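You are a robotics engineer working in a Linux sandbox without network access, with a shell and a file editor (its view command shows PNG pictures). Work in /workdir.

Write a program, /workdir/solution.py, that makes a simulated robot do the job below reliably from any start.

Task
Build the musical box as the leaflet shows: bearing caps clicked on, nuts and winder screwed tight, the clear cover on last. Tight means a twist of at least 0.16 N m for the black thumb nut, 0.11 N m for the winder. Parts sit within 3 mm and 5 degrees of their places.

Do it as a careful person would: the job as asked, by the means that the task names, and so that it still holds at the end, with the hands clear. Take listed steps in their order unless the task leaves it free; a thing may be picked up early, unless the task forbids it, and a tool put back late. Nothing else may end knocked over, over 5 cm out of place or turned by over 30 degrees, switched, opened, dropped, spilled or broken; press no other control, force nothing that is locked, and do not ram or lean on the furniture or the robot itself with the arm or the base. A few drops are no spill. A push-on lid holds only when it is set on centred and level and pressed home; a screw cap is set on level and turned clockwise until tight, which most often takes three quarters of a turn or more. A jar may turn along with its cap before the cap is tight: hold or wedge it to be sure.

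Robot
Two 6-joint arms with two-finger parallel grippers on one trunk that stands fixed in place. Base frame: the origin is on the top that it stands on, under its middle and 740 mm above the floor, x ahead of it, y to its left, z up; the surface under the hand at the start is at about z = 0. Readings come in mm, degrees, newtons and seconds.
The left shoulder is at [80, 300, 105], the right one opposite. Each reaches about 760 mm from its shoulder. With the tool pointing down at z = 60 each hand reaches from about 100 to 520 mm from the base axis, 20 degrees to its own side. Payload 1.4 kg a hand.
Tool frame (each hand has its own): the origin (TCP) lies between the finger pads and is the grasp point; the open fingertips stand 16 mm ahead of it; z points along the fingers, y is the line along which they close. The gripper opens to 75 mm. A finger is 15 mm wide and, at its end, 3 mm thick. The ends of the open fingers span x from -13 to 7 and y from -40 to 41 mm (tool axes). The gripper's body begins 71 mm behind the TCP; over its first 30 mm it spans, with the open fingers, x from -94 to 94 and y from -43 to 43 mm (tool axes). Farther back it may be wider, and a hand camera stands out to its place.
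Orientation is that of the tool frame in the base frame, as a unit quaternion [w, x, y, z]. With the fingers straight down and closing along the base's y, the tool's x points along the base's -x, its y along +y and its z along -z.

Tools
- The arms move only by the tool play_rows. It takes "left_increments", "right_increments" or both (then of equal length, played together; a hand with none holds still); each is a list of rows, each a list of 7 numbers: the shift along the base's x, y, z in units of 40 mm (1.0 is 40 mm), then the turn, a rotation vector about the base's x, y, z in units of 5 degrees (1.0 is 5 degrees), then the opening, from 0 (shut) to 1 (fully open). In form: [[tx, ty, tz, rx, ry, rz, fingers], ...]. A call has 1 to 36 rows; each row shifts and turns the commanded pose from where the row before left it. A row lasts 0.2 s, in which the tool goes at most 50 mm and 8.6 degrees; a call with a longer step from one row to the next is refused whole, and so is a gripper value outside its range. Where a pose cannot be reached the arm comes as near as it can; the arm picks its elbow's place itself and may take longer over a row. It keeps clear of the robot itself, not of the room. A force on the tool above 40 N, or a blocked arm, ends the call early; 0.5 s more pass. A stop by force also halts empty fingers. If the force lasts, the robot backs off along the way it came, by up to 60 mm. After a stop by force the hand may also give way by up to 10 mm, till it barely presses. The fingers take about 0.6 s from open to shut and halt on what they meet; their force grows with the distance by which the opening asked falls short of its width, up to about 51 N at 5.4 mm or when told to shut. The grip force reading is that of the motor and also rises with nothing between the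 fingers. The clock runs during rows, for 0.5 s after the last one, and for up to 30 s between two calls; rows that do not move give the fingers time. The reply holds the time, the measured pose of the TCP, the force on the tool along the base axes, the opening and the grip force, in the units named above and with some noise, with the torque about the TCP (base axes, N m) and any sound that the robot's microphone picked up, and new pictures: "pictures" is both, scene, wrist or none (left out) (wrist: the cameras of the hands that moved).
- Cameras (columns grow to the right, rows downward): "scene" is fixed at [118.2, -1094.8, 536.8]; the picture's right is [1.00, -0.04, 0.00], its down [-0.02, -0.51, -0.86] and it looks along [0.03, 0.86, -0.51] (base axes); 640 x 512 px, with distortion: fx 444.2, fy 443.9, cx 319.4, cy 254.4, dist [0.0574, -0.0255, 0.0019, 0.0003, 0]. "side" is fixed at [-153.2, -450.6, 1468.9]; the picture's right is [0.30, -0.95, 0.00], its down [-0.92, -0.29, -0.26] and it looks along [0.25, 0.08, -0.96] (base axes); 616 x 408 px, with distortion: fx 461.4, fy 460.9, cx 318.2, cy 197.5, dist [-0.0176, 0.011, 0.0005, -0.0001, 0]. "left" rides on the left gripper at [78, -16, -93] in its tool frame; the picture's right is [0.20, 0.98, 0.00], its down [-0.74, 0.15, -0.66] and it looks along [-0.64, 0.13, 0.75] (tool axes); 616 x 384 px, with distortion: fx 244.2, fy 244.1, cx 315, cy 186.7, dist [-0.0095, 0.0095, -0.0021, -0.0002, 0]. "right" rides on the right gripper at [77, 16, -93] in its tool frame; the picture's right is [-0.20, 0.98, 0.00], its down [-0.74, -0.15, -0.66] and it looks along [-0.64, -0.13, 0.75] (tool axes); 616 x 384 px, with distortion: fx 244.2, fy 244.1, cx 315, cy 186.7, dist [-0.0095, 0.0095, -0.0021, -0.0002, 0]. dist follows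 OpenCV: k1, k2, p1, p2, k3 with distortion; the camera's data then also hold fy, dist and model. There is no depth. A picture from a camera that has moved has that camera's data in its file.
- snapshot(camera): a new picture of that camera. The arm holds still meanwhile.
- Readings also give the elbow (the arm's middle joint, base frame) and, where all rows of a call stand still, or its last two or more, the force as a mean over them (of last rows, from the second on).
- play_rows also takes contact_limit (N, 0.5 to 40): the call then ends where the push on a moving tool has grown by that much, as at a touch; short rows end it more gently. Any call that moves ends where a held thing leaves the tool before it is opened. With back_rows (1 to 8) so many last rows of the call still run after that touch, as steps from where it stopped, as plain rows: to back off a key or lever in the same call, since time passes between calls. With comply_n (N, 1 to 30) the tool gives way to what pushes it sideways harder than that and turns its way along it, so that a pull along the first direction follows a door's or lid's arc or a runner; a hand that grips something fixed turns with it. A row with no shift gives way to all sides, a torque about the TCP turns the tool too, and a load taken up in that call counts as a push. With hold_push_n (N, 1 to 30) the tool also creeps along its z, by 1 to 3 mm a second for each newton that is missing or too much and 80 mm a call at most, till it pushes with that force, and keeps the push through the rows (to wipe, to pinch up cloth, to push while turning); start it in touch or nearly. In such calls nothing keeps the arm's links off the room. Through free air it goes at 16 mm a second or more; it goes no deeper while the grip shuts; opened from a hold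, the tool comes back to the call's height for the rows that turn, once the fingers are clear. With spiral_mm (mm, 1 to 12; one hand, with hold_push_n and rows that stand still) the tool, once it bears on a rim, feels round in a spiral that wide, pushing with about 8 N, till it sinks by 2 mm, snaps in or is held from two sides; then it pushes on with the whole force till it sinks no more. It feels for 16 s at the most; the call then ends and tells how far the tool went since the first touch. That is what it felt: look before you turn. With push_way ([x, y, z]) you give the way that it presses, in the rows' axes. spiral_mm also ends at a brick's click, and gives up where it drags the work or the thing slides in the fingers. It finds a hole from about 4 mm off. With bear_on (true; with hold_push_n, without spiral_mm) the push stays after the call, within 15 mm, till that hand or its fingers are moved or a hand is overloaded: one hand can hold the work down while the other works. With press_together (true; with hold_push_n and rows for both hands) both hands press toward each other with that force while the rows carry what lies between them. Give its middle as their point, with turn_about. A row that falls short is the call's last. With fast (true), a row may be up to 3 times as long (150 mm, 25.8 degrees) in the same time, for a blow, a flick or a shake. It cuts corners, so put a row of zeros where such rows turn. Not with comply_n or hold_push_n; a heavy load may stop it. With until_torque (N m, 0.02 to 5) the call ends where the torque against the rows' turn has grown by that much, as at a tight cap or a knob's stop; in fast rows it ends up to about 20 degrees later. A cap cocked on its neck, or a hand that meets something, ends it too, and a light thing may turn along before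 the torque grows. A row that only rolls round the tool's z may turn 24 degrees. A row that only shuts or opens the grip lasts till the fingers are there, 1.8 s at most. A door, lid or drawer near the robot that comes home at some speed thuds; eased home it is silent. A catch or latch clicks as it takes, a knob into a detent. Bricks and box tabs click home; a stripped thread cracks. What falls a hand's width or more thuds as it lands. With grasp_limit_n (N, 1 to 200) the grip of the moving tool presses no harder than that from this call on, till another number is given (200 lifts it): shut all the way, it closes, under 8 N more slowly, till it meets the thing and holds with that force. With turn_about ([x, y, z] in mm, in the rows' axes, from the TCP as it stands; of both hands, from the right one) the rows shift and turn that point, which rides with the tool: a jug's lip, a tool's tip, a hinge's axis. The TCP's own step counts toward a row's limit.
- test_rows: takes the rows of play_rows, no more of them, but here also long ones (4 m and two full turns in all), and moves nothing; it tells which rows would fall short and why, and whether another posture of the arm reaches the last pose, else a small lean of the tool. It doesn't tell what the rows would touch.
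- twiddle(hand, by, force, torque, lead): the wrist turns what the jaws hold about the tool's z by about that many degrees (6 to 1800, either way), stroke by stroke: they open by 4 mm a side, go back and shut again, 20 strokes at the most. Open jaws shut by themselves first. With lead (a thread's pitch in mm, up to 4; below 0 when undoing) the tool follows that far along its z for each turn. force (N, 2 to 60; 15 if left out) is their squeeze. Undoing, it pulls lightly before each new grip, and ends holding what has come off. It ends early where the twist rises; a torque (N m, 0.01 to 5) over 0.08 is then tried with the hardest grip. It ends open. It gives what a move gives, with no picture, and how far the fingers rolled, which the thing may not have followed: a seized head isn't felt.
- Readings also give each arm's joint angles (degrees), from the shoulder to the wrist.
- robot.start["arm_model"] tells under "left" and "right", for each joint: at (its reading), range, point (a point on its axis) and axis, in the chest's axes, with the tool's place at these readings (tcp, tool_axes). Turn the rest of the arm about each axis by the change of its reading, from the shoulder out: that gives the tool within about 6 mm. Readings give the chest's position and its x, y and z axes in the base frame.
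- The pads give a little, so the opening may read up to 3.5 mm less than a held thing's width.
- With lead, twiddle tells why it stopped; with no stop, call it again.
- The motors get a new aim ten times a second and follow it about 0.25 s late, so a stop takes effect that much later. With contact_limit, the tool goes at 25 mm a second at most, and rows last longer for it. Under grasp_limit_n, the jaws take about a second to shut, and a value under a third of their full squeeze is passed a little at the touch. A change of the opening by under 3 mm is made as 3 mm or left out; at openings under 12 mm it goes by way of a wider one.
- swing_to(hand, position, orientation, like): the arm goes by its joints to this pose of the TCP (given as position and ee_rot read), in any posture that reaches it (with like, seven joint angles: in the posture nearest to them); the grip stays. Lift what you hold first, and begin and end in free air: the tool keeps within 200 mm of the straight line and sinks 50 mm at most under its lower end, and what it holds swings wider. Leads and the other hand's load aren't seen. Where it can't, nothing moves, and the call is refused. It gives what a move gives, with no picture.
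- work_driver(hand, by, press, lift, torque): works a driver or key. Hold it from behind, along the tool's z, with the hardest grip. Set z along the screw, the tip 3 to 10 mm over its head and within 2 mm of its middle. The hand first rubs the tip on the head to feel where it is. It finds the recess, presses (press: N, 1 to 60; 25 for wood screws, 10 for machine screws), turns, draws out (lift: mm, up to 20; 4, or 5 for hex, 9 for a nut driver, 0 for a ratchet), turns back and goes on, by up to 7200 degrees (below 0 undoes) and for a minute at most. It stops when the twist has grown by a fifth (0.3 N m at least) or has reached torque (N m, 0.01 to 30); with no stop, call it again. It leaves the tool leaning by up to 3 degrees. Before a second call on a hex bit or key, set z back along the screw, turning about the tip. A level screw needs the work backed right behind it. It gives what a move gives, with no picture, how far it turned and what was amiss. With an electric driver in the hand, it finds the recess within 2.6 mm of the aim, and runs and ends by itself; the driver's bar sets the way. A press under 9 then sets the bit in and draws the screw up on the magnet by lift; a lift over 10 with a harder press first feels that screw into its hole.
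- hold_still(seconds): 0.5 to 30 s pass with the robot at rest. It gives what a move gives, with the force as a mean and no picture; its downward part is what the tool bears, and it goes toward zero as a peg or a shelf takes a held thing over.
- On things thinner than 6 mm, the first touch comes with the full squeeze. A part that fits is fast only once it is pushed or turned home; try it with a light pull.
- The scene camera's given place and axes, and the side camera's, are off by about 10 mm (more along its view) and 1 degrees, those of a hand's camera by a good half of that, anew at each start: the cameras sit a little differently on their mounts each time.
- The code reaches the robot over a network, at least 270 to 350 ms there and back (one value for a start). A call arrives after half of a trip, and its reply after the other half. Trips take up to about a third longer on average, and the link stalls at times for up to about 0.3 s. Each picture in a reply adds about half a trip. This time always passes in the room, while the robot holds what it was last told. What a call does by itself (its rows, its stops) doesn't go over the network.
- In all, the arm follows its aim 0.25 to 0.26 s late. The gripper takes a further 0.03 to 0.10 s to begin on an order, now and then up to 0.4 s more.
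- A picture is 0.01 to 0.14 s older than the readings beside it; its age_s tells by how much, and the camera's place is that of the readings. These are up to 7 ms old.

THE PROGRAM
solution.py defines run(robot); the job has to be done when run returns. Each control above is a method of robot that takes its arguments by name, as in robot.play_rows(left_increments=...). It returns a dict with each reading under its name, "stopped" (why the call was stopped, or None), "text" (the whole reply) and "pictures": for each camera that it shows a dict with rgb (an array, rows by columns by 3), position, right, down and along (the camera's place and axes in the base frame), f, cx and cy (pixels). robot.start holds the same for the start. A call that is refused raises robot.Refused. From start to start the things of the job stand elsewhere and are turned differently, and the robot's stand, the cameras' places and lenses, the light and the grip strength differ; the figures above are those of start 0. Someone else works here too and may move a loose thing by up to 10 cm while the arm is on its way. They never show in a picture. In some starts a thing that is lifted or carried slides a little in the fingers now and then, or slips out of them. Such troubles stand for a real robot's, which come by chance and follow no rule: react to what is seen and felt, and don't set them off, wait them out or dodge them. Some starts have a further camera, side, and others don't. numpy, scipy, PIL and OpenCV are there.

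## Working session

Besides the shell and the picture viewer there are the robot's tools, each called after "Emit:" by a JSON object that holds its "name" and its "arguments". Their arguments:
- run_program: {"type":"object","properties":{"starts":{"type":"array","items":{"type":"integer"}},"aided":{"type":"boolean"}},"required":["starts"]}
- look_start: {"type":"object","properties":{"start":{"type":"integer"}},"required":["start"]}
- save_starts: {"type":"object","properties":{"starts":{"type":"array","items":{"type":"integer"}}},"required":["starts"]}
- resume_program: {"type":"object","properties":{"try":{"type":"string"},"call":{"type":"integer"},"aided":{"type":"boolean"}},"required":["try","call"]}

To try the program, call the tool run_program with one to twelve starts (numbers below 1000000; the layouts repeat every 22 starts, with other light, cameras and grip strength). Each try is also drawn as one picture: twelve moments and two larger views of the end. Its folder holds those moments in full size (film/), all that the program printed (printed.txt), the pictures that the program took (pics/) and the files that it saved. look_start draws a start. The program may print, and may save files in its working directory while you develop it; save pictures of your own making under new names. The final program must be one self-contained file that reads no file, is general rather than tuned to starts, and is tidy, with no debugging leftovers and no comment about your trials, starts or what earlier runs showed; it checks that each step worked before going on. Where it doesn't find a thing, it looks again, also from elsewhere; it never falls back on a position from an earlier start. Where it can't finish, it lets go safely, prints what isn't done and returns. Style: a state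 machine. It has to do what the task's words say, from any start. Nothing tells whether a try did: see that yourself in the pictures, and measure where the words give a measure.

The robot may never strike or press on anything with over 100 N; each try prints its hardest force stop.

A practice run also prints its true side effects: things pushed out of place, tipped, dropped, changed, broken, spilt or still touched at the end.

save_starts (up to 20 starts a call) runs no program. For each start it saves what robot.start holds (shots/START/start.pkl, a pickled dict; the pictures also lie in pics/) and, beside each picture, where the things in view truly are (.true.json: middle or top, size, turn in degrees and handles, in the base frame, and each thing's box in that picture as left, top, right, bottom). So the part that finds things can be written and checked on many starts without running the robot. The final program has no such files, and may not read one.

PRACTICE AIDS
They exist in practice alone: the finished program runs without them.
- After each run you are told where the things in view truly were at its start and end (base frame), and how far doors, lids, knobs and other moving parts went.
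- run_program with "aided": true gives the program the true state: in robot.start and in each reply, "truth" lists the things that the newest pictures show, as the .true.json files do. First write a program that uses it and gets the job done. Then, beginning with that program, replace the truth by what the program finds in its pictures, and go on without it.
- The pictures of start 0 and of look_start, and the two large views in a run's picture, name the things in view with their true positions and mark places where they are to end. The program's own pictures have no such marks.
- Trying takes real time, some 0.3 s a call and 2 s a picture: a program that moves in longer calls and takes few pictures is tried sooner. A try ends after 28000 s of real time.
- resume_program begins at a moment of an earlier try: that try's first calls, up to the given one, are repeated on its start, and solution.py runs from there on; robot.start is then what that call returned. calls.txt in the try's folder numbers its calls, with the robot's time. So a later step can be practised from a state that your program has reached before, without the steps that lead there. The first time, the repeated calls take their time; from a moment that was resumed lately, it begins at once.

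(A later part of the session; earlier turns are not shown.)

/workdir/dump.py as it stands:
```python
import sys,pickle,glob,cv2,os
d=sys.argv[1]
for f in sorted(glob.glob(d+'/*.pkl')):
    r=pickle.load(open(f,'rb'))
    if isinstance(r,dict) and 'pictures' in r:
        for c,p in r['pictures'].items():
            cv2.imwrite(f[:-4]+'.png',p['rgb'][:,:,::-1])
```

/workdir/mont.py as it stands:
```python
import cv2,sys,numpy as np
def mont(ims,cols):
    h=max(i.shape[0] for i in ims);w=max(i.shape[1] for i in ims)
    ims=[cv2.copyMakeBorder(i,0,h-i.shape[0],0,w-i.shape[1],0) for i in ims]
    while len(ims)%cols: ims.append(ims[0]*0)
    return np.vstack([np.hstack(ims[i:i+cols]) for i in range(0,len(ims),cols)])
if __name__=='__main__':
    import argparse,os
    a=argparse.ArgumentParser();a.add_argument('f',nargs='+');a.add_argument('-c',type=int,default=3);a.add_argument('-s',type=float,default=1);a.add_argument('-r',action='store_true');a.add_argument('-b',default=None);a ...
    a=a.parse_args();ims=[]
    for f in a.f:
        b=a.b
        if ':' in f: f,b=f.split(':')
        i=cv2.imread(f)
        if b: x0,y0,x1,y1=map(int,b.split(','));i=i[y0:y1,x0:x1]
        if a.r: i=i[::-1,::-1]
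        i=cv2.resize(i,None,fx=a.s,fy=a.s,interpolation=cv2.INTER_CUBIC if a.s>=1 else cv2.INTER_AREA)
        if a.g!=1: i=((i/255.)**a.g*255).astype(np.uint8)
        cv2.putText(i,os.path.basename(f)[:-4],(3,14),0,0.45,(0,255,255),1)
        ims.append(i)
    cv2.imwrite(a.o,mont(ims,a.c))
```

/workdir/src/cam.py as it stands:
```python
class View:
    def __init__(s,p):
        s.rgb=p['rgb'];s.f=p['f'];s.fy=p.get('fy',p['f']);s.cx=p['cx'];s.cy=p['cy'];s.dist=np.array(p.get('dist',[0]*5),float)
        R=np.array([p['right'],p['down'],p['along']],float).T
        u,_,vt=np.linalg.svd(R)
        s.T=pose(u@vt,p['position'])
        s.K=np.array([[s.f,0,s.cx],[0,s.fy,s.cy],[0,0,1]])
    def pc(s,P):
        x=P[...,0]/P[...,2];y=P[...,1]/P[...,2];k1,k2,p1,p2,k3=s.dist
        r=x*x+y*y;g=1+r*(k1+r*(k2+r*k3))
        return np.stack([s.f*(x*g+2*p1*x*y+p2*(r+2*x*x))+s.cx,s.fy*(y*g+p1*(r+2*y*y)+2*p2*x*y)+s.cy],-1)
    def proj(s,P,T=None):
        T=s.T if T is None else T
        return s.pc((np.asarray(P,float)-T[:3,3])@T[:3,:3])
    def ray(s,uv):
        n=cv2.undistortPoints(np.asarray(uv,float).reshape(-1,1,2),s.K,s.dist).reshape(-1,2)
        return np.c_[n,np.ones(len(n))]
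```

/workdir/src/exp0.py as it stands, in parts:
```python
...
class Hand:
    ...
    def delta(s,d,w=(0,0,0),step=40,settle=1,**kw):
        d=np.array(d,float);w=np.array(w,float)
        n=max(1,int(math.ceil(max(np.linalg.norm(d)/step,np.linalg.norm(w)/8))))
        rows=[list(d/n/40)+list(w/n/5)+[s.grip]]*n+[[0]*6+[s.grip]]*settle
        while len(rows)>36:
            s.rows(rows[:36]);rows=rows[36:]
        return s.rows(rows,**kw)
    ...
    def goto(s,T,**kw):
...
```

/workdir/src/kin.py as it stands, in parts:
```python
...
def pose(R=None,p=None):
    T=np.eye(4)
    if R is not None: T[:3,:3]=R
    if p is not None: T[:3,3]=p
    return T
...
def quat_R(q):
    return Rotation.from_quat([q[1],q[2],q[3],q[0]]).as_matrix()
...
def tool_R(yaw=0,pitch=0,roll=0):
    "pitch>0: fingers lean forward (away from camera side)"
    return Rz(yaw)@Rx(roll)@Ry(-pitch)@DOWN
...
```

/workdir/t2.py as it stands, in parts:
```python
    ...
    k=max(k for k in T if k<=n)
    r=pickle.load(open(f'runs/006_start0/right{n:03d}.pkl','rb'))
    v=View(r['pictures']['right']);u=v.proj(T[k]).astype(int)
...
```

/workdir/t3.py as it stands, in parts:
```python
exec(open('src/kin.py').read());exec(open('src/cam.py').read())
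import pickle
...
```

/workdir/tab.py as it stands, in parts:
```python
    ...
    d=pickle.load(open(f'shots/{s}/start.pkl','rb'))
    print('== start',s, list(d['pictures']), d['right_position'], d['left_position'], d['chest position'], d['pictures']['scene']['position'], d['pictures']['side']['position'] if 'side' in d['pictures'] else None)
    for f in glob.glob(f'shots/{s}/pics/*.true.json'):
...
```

View /workdir/v/a.png

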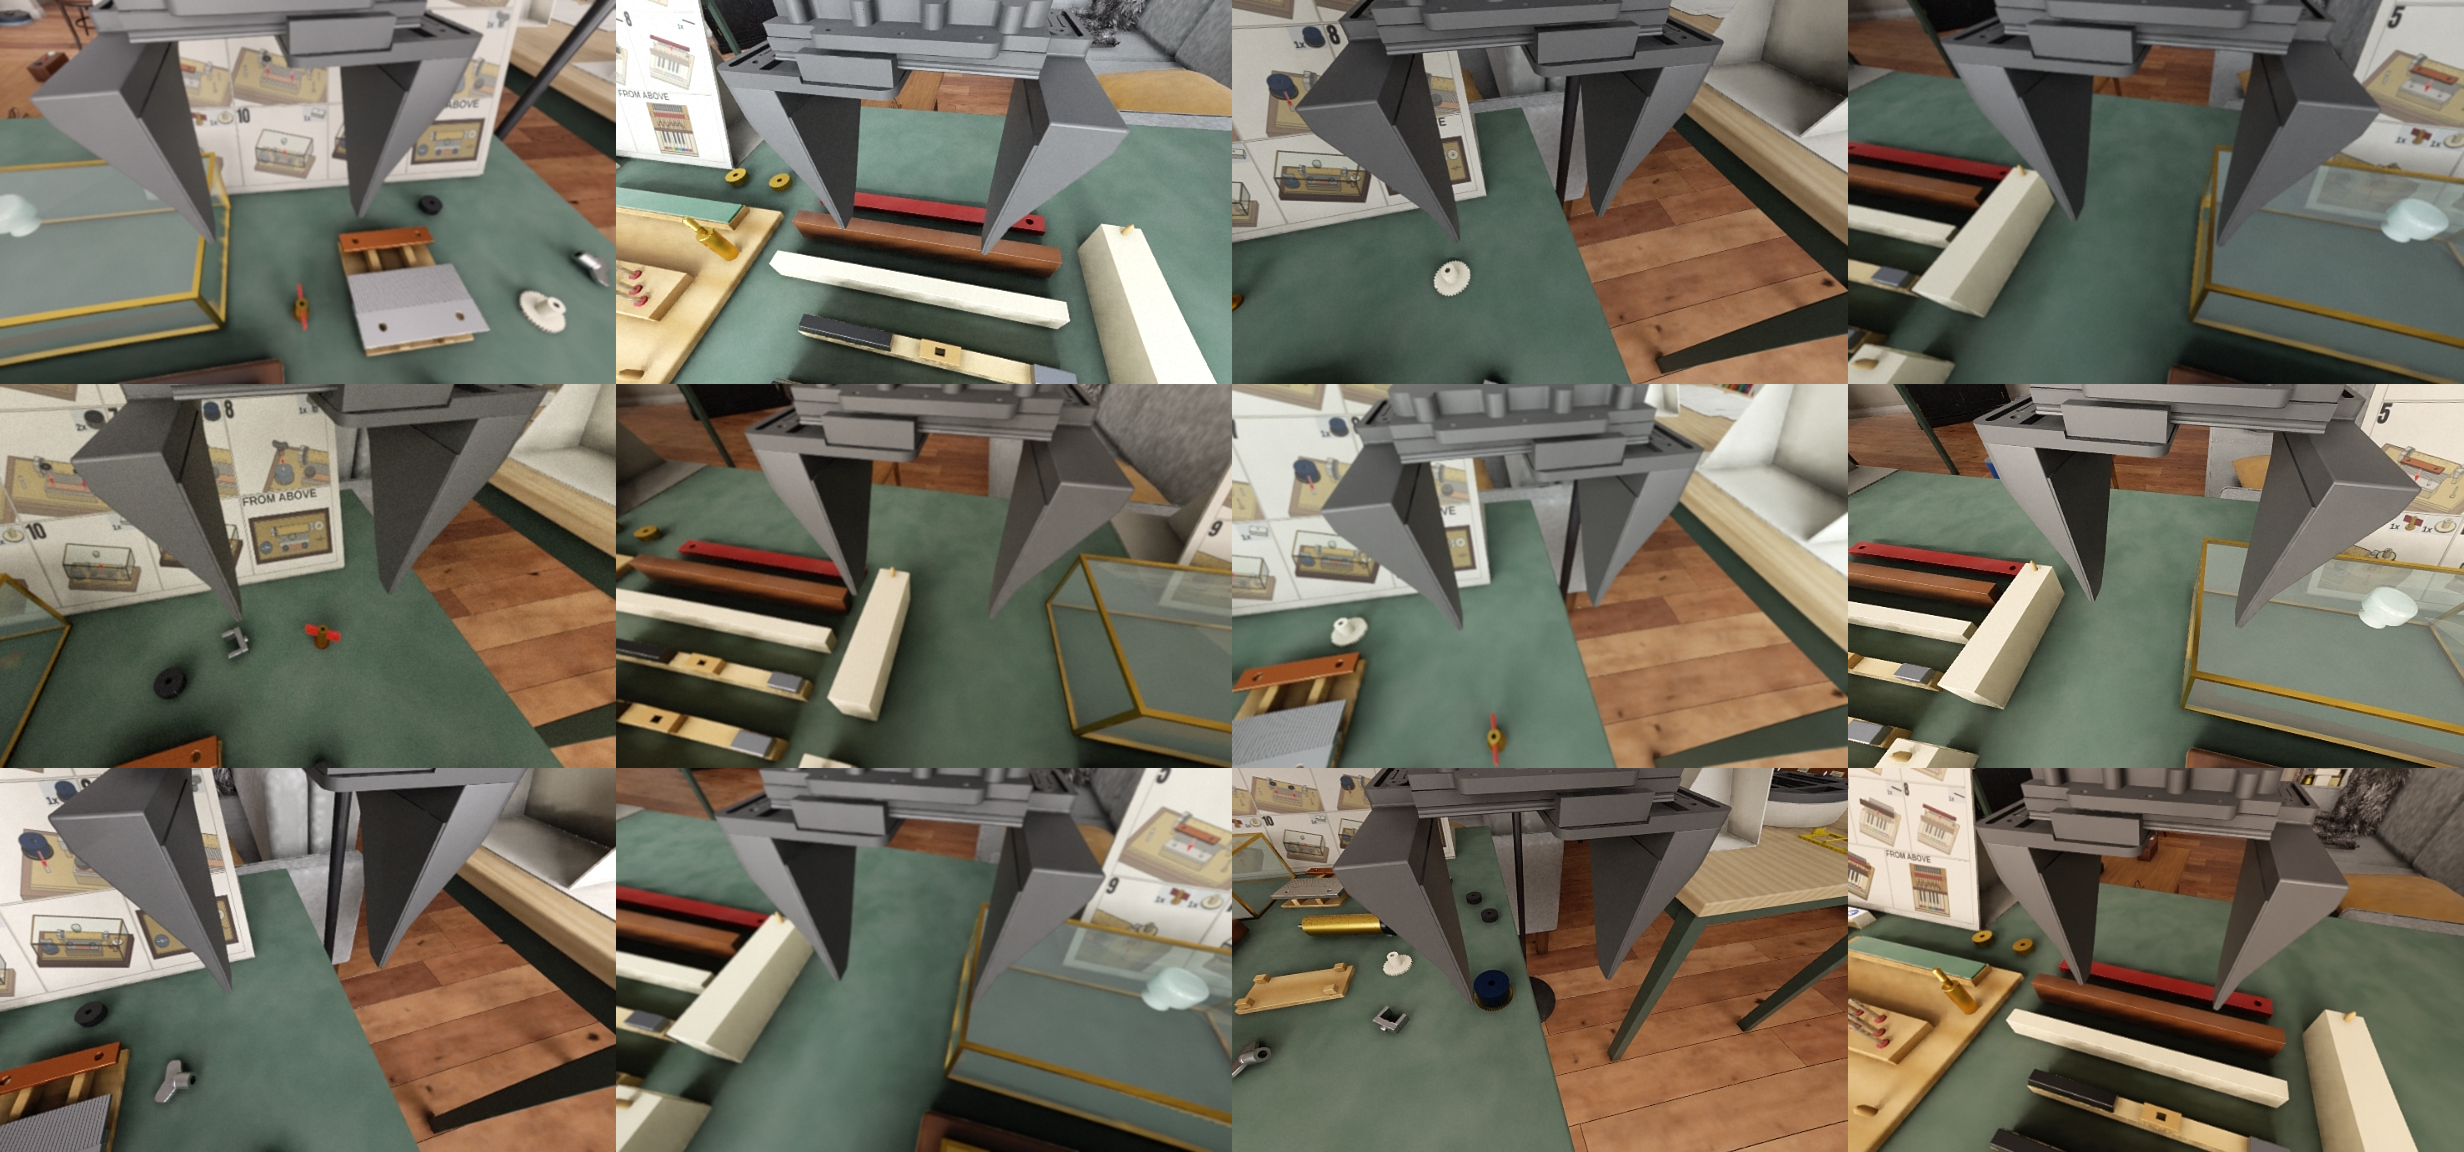

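```bash
cd /workdir; cat src/kin.py src/exp0.py > solution.py; cat >> solution.py <<'E'
def run(robot):
    R=Hand(robot,'right');L=Hand(robot,'left')
    t0=time.time()
    def tick(s):
        nonlocal t0
        print(s,'real %.1f'%(time.time()-t0),'sim',R.r['t'],time.strftime('%H:%M:%S'));t0=time.time()
    for i in range(4): R.delta([0,0,0],settle=0)
    tick('4 short')
    R.delta([0,0,0],settle=35)
    tick('long')
    for i in range(2): r=robot.snapshot(camera='right')
    print(r['text'])
    tick('2 snaps')
    r=robot.snapshot(camera='scene')
    tick('scene')
    r=robot.test_rows(right_increments=[[0,0,5,0,0,0,1]]);print(r)
    tick('test')
    L.goto(pose(tool_R(0,10),[330,250,170]))
    L.goto(pose(tool_R(0,0),[260,100,150]))
    tick('left')
    R.goto(pose(tool_R(0,15),[300,-300,180]))
    R.goto(pose(tool_R(90,35),[270,-90,170]),pictures='wrist')
    R.goto(pose(tool_R(90,50),[290,-70,250]),pictures='wrist')
    L.goto(pose(tool_R(-90,0),[260,100,150]))
    R.goto(pose(tool_R(90,45),[280,-100,200]),pictures='wrist')
    L.grip=0.3;L.goto(pose(tool_R(-90,0),[260,100,150]),settle=4,pictures='wrist')
    L.grip=0.0;L.goto(pose(tool_R(-90,0),[260,100,150]),settle=4,pictures='wrist')
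    tick('5 pics')
E
```

```text
(no output)
```

Emit:
{"name": "run_program", "arguments": {"starts": [1,3,4]}}

```text
start 1: the program ran to its end; ended at 36 s after 18 calls; force stops 0; side effects: none; picture: runs/007_start1/film.png
truly, at the start (base frame, mm): pinned cylinder middle [106.0, -73.0, 20.0], turned -73.0 degrees; steel comb middle [293.0, -117.0, 17.0], turned -95.0 degrees; copper clamp bar middle [353.0, -122.0, 16.0], turned -95.0 degrees; spring barrel middle [132.0, -248.0, 11.0], turned -88.0 degrees; governor wheel middle [429.0, -227.0, 9.0], turned -57.0 degrees; air brake middle [452.0, -37.0, 12.0], turned 20.0 degrees; clear cover middle [448.0, 140.0, 50.0], turned -90.0 degrees; bearing cap middle [329.0, -250.0, 5.0], turned 62.0 degrees; bearing cap middle [308.0, -30.0, 5.0], turned -81.0 degrees; black thumb nut middle [307.0, -203.0, 7.0], turned -46.0 degrees; black thumb nut middle [25.0, -142.0, 7.0], turned 6.0 degrees; winder middle [226.0, -223.0, 6.0], turned -151.0 degrees; key block middle [412.0, 438.0, 29.0], turned -90.0 degrees; key block middle [255.0, 438.0, 29.0], turned -90.0 degrees; musical box base middle [275.0, 140.0, 37.0], turned -90.0 degrees; comb rest middle [313.0, -118.0, 7.0], turned -95.0 degrees
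truly, at the end (base frame, mm): pinned cylinder middle [106.0, -73.0, 20.0], turned -73.0 degrees; steel comb middle [293.0, -117.0, 17.0], turned -95.0 degrees; copper clamp bar middle [353.0, -122.0, 16.0], turned -95.0 degrees; spring barrel middle [132.0, -248.0, 11.0], turned -88.0 degrees; governor wheel middle [429.0, -227.0, 9.0], turned -57.0 degrees; air brake middle [452.0, -37.0, 12.0], turned 20.0 degrees; clear cover middle [448.0, 140.0, 50.0], turned -90.0 degrees; bearing cap middle [329.0, -250.0, 5.0], turned 62.0 degrees; bearing cap middle [308.0, -30.0, 5.0], turned -81.0 degrees; black thumb nut middle [307.0, -203.0, 7.0], turned -46.0 degrees; black thumb nut middle [25.0, -142.0, 7.0], turned 6.0 degrees; winder middle [226.0, -223.0, 6.0], turned -151.0 degrees; musical box base middle [275.0, 140.0, 37.0], turned -90.0 degrees; comb rest middle [313.0, -118.0, 7.0], turned -95.0 degrees; cylinder rest middle [107.0, -75.0, 7.0], turned -73.0 degrees; key block middle [255.0, 438.0, 29.0], turned -90.0 degrees
4 short real 6.5 sim 4.4 10:18:34
long real 14.8 sim 12.4 10:18:49
taken
2 snaps real 5.3 sim 12.4 10:18:54
scene real 2.1 sim 12.4 10:18:56
{'stopped': None, 'text': 'right hand would fall short: row 1 (row 1: joint 4 at its end (1 is at the shoulder); short by 177.0 mm and 0.0 degrees; no clear posture reaches the last pose from here)', 'right hand would fall short': 'row 1 (row 1: joint 4 at its end (1 is at the shoulder); short by 177.0 mm and 0.0 degrees; no clear posture reaches the last pose from here)', 'pictures': {}}
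test real 1.1 sim 12.4 10:18:57
left real 10.0 sim 12.4 10:19:07
5 pics real 42.5 sim 30.8 10:19:50

start 3: the program ran to its end; ended at 34 s after 18 calls; force stops 0; side effects: none; picture: runs/007_start3/film.png
truly, at the start (base frame, mm): pinned cylinder middle [113.0, 28.0, 15.0], turned -63.0 degrees; steel comb middle [375.0, -100.0, 17.0], turned -90.0 degrees; copper clamp bar middle [436.0, -100.0, 16.0], turned -90.0 degrees; spring barrel middle [116.0, -174.0, 11.0], turned 179.0 degrees; governor wheel middle [481.0, -119.0, 9.0], turned -49.0 degrees; air brake middle [355.0, -265.0, 12.0], turned -180.0 degrees; clear cover middle [441.0, 156.0, 50.0], turned -91.0 degrees; bearing cap middle [224.0, -206.0, 5.0], turned -132.0 degrees; bearing cap middle [320.0, -117.0, 5.0], turned -43.0 degrees; black thumb nut middle [321.0, -191.0, 7.0], turned 141.0 degrees; black thumb nut middle [300.0, -262.0, 7.0], turned 142.0 degrees; winder middle [437.0, -16.0, 6.0], turned -169.0 degrees; key block middle [412.0, 438.0, 29.0], turned -90.0 degrees; key block middle [255.0, 438.0, 29.0], turned -90.0 degrees; musical box base middle [275.0, 140.0, 37.0], turned -90.0 degrees; comb rest middle [395.0, -100.0, 7.0], turned -90.0 degrees
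truly, at the end (base frame, mm): pinned cylinder middle [113.0, 28.0, 15.0], turned -63.0 degrees; steel comb middle [375.0, -100.0, 17.0], turned -90.0 degrees; copper clamp bar middle [436.0, -100.0, 16.0], turned -90.0 degrees; spring barrel middle [116.0, -174.0, 11.0], turned 179.0 degrees; governor wheel middle [481.0, -119.0, 9.0], turned -49.0 degrees; air brake middle [355.0, -265.0, 12.0], turned -180.0 degrees; clear cover middle [441.0, 156.0, 50.0], turned -91.0 degrees; bearing cap middle [224.0, -206.0, 5.0], turned -132.0 degrees; bearing cap middle [320.0, -117.0, 5.0], turned -43.0 degrees; black thumb nut middle [321.0, -191.0, 7.0], turned 141.0 degrees; black thumb nut middle [300.0, -262.0, 7.0], turned 142.0 degrees; winder middle [437.0, -16.0, 6.0], turned -169.0 degrees; musical box base middle [275.0, 140.0, 37.0], turned -90.0 degrees; cylinder rest middle [220.0, -100.0, 7.0], turned -90.0 degrees; comb rest middle [395.0, -100.0, 7.0], turned -90.0 degrees; musical box leaflet middle [619.0, -60.0, 133.0], turned -90.0 degrees
4 short real 9.6 sim 3.9 10:18:39
long real 25.0 sim 11.9 10:19:04
taken
2 snaps real 5.5 sim 11.9 10:19:10
scene real 2.0 sim 11.9 10:19:12
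{'stopped': None, 'text': 'right hand would fall short: row 1 (row 1: joint 4 at its end (1 is at the shoulder); short by 177.0 mm and 0.0 degrees; no clear posture reaches the last pose from here)', 'right hand would fall short': 'row 1 (row 1: joint 4 at its end (1 is at the shoulder); short by 177.0 mm and 0.0 degrees; no clear posture reaches the last pose from here)', 'pictures': {}}
test real 1.4 sim 11.9 10:19:13
left real 5.8 sim 11.9 10:19:19
5 pics real 40.1 sim 28.8 10:19:59

start 4: the program ran to its end; ended at 35 s after 18 calls; force stops 0; side effects: none; picture: runs/007_start4/film.png
truly, at the start (base frame, mm): pinned cylinder middle [268.0, -85.0, 18.0], turned -49.0 degrees; steel comb middle [375.0, -100.0, 17.0], turned -90.0 degrees; copper clamp bar middle [436.0, -100.0, 16.0], turned -90.0 degrees; spring barrel middle [241.0, -248.0, 11.0], turned 40.0 degrees; governor wheel middle [155.0, -106.0, 9.0], turned 22.0 degrees; air brake middle [482.0, -17.0, 12.0], turned 91.0 degrees; clear cover middle [440.0, 137.0, 50.0], turned -92.0 degrees; bearing cap middle [234.0, -314.0, 5.0], turned -26.0 degrees; bearing cap middle [318.0, -259.0, 5.0], turned -56.0 degrees; black thumb nut middle [62.0, -61.0, 7.0], turned 37.0 degrees; black thumb nut middle [488.0, -108.0, 7.0], turned -19.0 degrees; winder middle [404.0, -190.0, 6.0], turned 161.0 degrees; key block middle [412.0, 438.0, 29.0], turned -90.0 degrees; key block middle [255.0, 438.0, 29.0], turned -90.0 degrees; musical box base middle [275.0, 140.0, 37.0], turned -90.0 degrees; comb rest middle [395.0, -100.0, 7.0], turned -90.0 degrees
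truly, at the end (base frame, mm): pinned cylinder middle [268.0, -85.0, 18.0], turned -49.0 degrees; steel comb middle [375.0, -100.0, 17.0], turned -90.0 degrees; copper clamp bar middle [436.0, -100.0, 16.0], turned -90.0 degrees; spring barrel middle [241.0, -248.0, 11.0], turned 40.0 degrees; governor wheel middle [155.0, -106.0, 9.0], turned 22.0 degrees; air brake middle [482.0, -17.0, 12.0], turned 91.0 degrees; clear cover middle [440.0, 137.0, 50.0], turned -92.0 degrees; bearing cap middle [234.0, -314.0, 5.0], turned -26.0 degrees; bearing cap middle [318.0, -259.0, 5.0], turned -56.0 degrees; black thumb nut middle [62.0, -61.0, 7.0], turned 37.0 degrees; black thumb nut middle [488.0, -108.0, 7.0], turned -19.0 degrees; winder middle [404.0, -190.0, 6.0], turned 161.0 degrees; musical box base middle [275.0, 140.0, 37.0], turned -90.0 degrees; cylinder rest middle [215.0, -69.0, 7.0], turned -87.0 degrees; comb rest middle [395.0, -100.0, 7.0], turned -90.0 degrees; key block middle [255.0, 438.0, 29.0], turned -90.0 degrees
4 short real 8.8 sim 4.3 10:18:38
long real 14.0 sim 12.3 10:18:52
taken
2 snaps real 5.3 sim 12.3 10:18:57
scene real 2.1 sim 12.3 10:18:59
{'stopped': None, 'text': 'right hand would fall short: row 1 (row 1: joint 4 at its end (1 is at the shoulder); short by 177.0 mm and 0.0 degrees; no clear posture reaches the last pose from here)', 'right hand would fall short': 'row 1 (row 1: joint 4 at its end (1 is at the shoulder); short by 177.0 mm and 0.0 degrees; no clear posture reaches the last pose from here)', 'pictures': {}}
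test real 1.8 sim 12.3 10:19:01
left real 9.2 sim 12.3 10:19:10
5 pics real 34.0 sim 30.4 10:19:44
```

```bash
cd /workdir
python3 dump.py runs/007_start1; python3 dump.py runs/007_start4; cd runs/007_start1; python3 ../../mont.py -r -g 0.7 -o ../../v/a.png right00[1-3].png left00[12].png ../007_start4/right001.png; ls film; ls pics
```

```text
00_0s.png
01_12s.png
02_12s.png
03_14s.png
04_14s.png
05_20s.png
06_20s.png
07_26s.png
08_26s.png
09_31s.png
10_31s.png
11_36s.png
000_left.json
000_left.png
000_right.json
000_right.png
000_scene.json
000_scene.png
000_side.json
000_side.png
007_right.json
007_right.png
008_right.json
008_right.png
009_scene.json
009_scene.png
015_right.json
015_right.png
016_right.json
016_right.png
019_right.json
019_right.png
021_left.json
021_left.png
022_left.json
022_left.png
```

View /workdir/v/a.png

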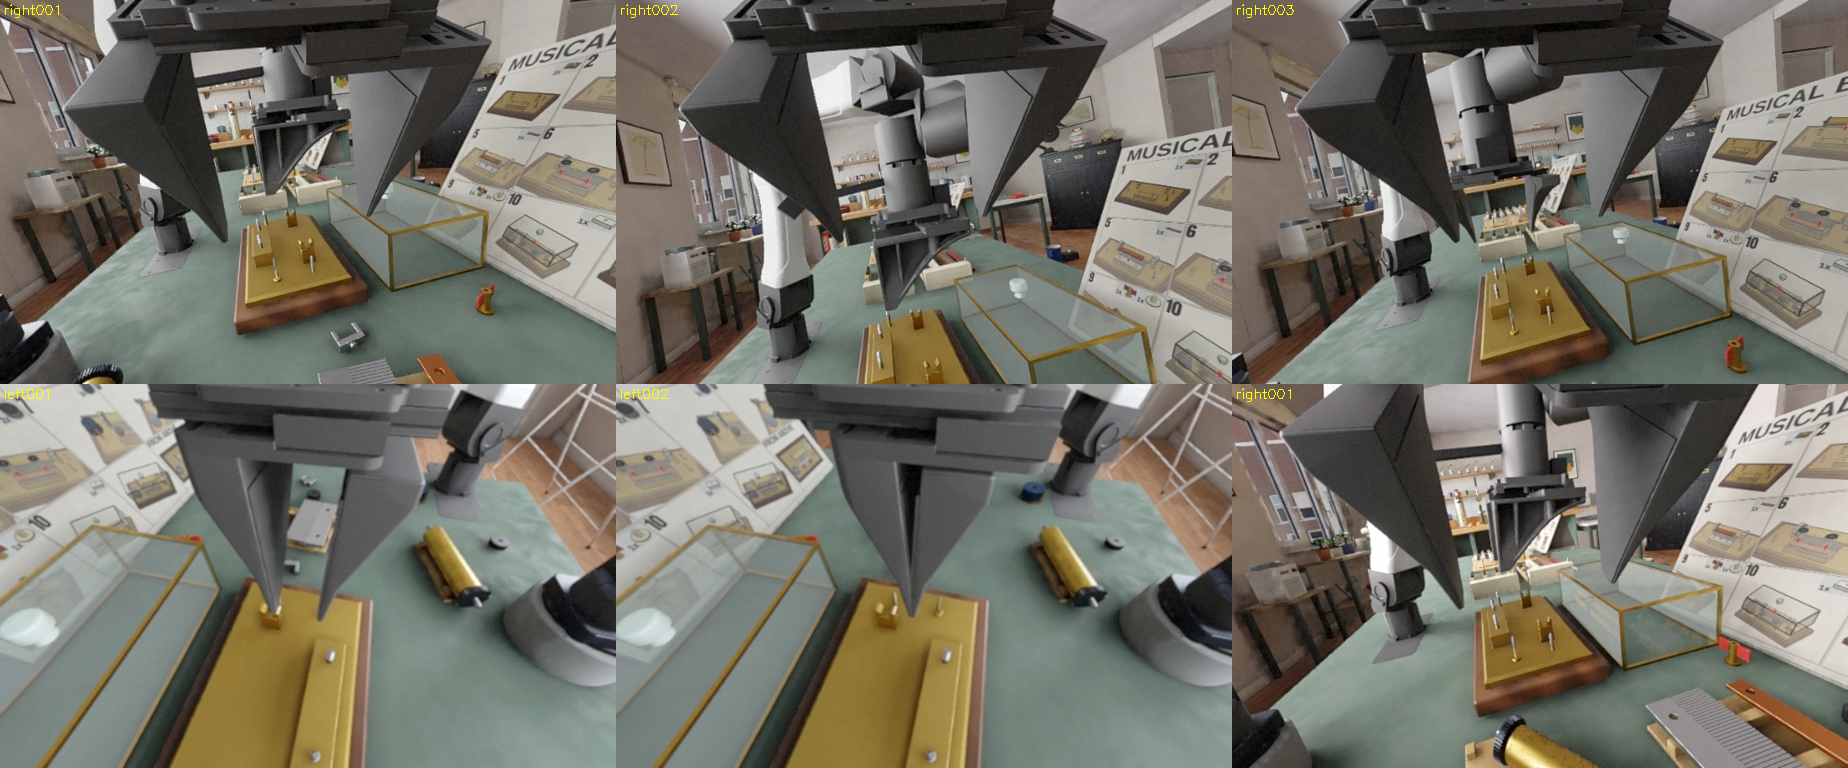

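View /workdir/runs/007_start4/film.png

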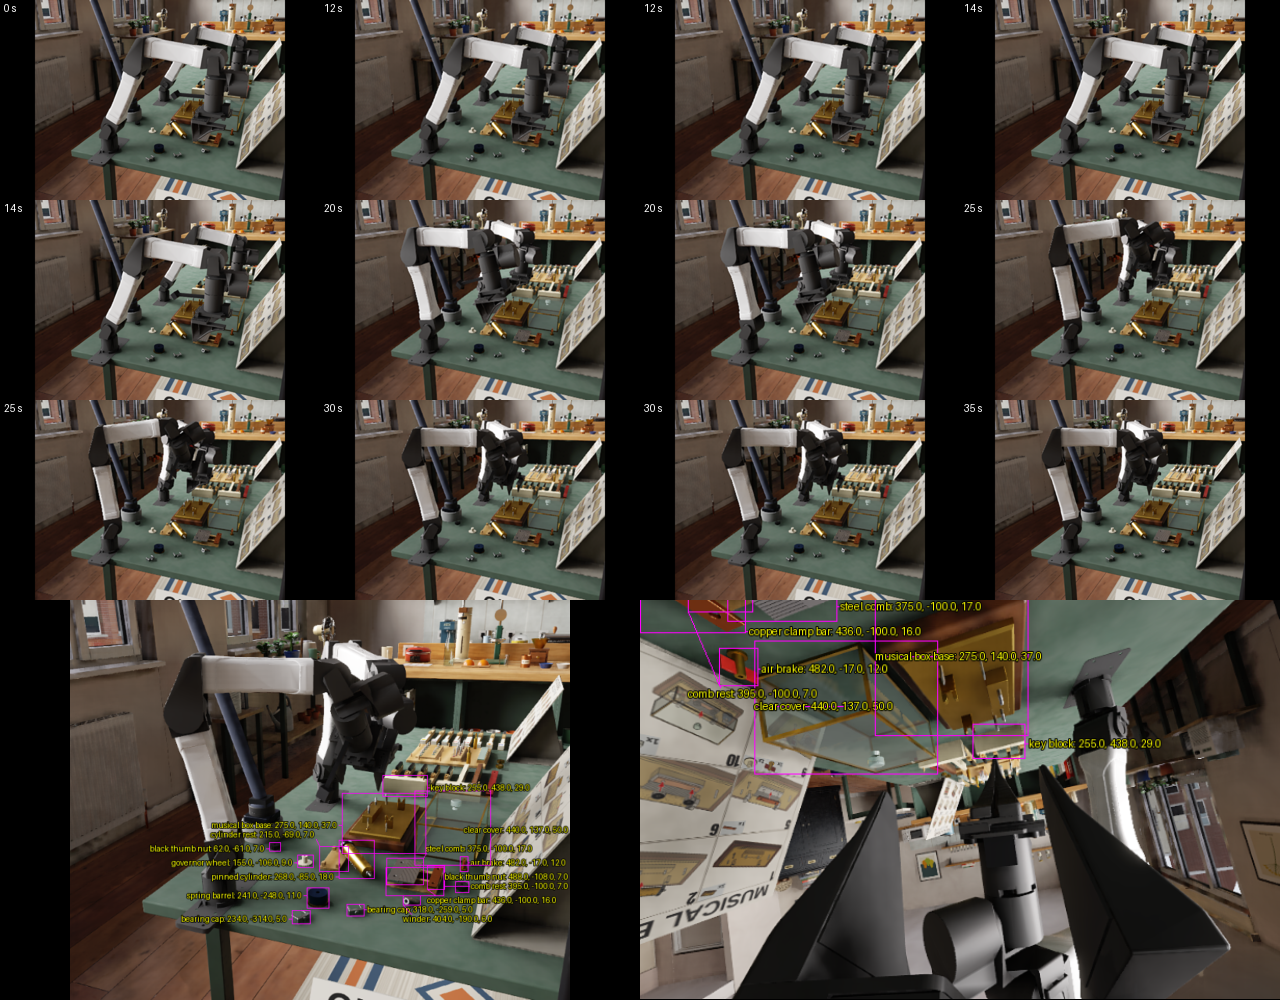

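```bash
cd /workdir; cat > t4.py <<'E'
exec(open('src/kin.py').read());exec(open('src/cam.py').read())
import pickle
from mont import mont
ims=[]
for f,yy in(('runs/007_start4/right001.pkl',-37.5),('runs/007_start3/right002.pkl',-37.5),('runs/007_start3/right003.pkl',0)):
    r=pickle.load(open(f,'rb'))
    v=View(r['pictures']['right']);T=pose(quat_R(r['left_ee_rot']),r['left_position'])
    # rectify onto the tool's x-z plane
    S=3.2
    xs=np.arange(-140,100,1/S);zs=np.arange(-270,30,1/S)
    X,Z=np.meshgrid(xs,zs)
    P=np.stack([X,X*0+yy,Z],-1) if yy else np.stack([X*0-10,X+20,Z],-1)
    uv=v.proj(P@T[:3,:3].T+T[:3,3]).astype(np.float32)
    im=cv2.remap(v.rgb[:,:,::-1].copy(),uv[...,0],uv[...,1],cv2.INTER_CUBIC)
    im=((im/255.)**0.6*255).astype(np.uint8)
    for x in range(-140,100,20):
        cv2.line(im,(int((x+140)*S),0),(int((x+140)*S),2000),(0,200,255),1);cv2.putText(im,str(x if yy else x+20),(int((x+140)*S),12),0,0.4,(0,0,255),1)
    for z in range(-260,30,20):
        cv2.line(im,(0,int((z+270)*S)),(2000,int((z+270)*S)),(0,200,255),1);cv2.putText(im,str(z),(0,int((z+270)*S)),0,0.4,(0,0,255),1)
    ims.append(im)
cv2.imwrite('v/a.png',mont(ims,3))
E
python3 t4.py
```

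```text
(no output)
```

View /workdir/v/a.png

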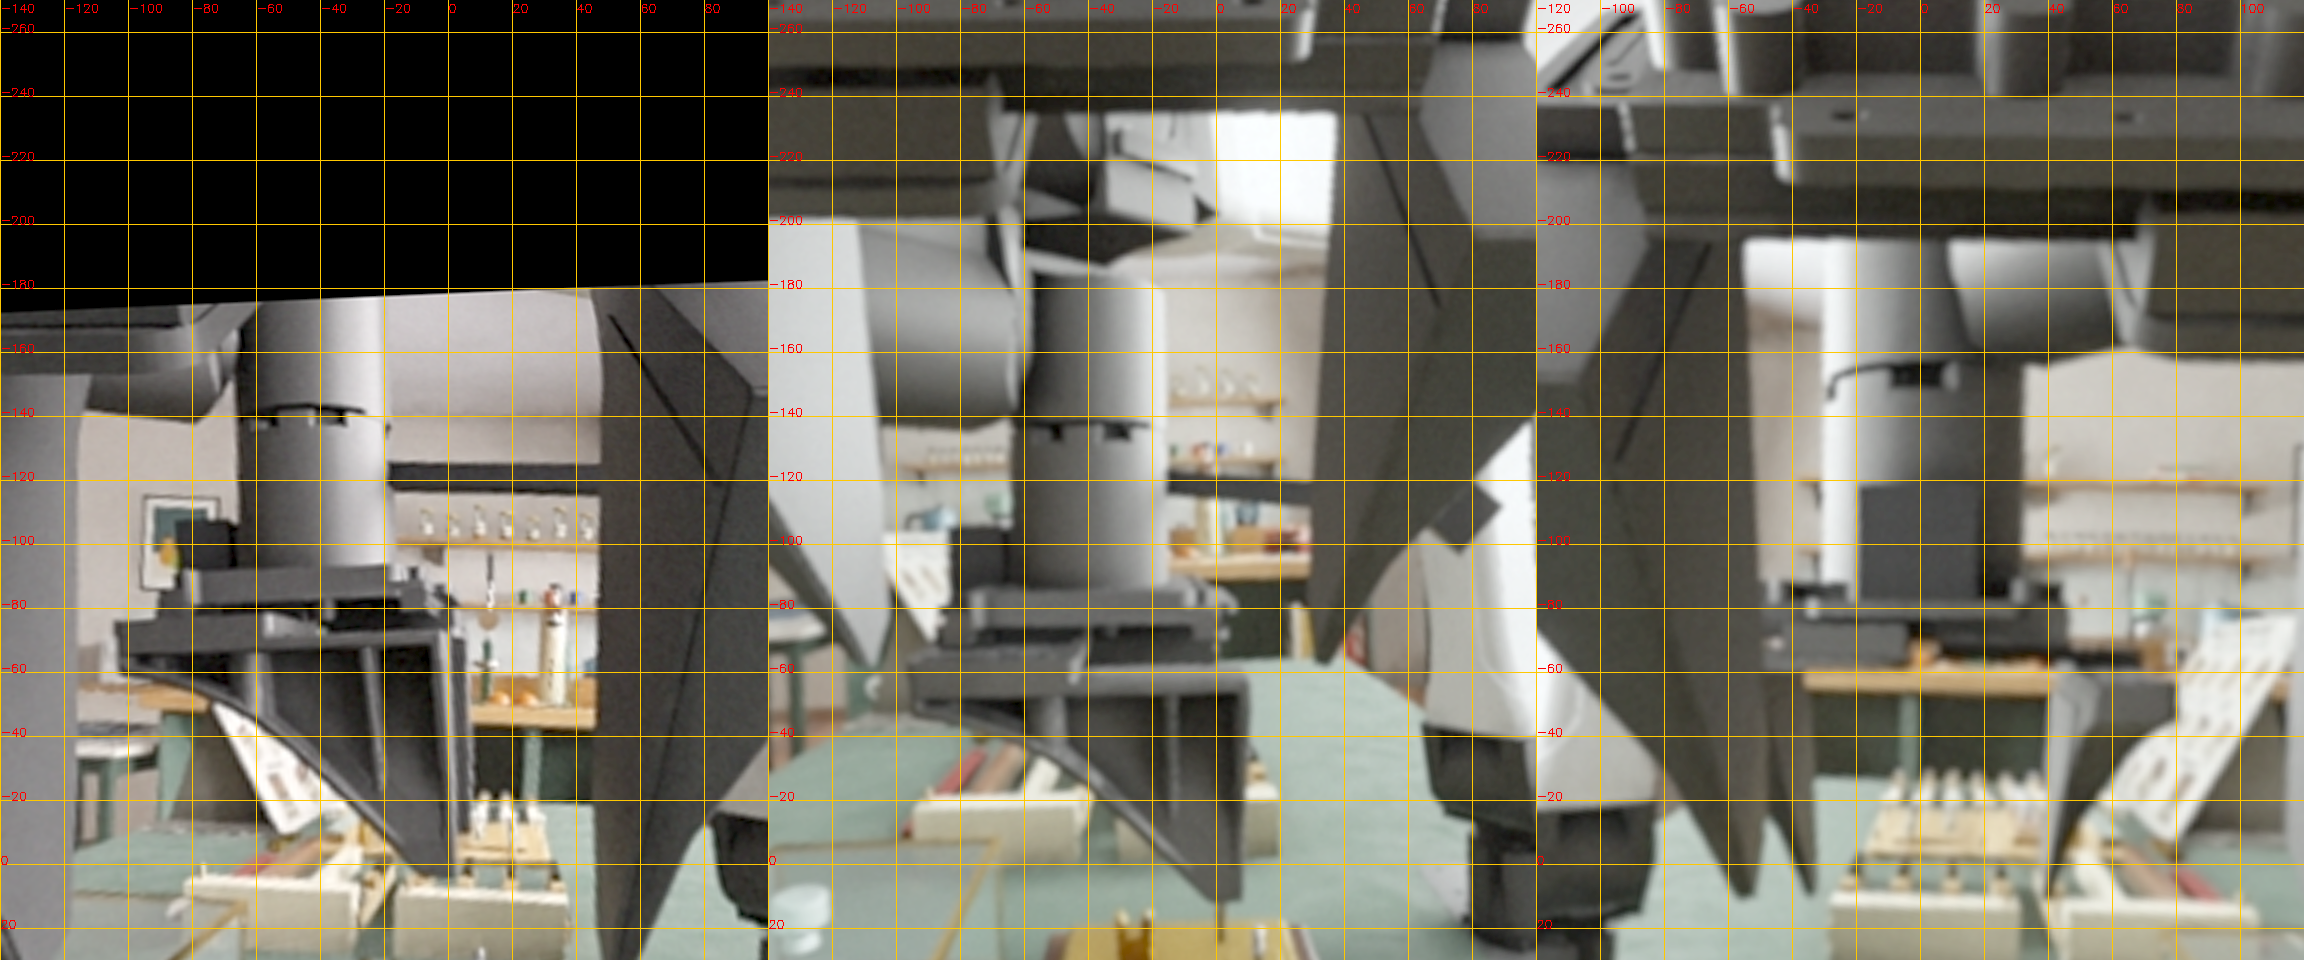

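```bash
cd /workdir
cat > t5.py <<'E'
exec(open('src/kin.py').read());exec(open('src/cam.py').read())
import pickle
from mont import mont
ims=[]
for n in (3,15,16,18):
    r=pickle.load(open(f'runs/006_start0/right{n:03d}.pkl','rb'))
    im=cv2.resize(r['pictures']['right']['rgb'][:,:,::-1],None,fx=1.8,fy=1.8,interpolation=cv2.INTER_CUBIC)
    for x in range(0,616,50): cv2.line(im,(int((x+.5)*1.8),0),(int((x+.5)*1.8),8),(0,255,255),1);cv2.putText(im,str(x),(int(x*1.8),20),0,0.4,(0,255,255),1)
    for y in range(0,384,50): cv2.line(im,(0,int((y+.5)*1.8)),(8,int((y+.5)*1.8)),(0,255,255),1);cv2.putText(im,str(y),(10,int(y*1.8)),0,0.4,(0,255,255),1)
    ims.append(im[:520])
cv2.imwrite('v/a.png',mont(ims,2))
E
python3 t5.py
```

```text
(no output)
```

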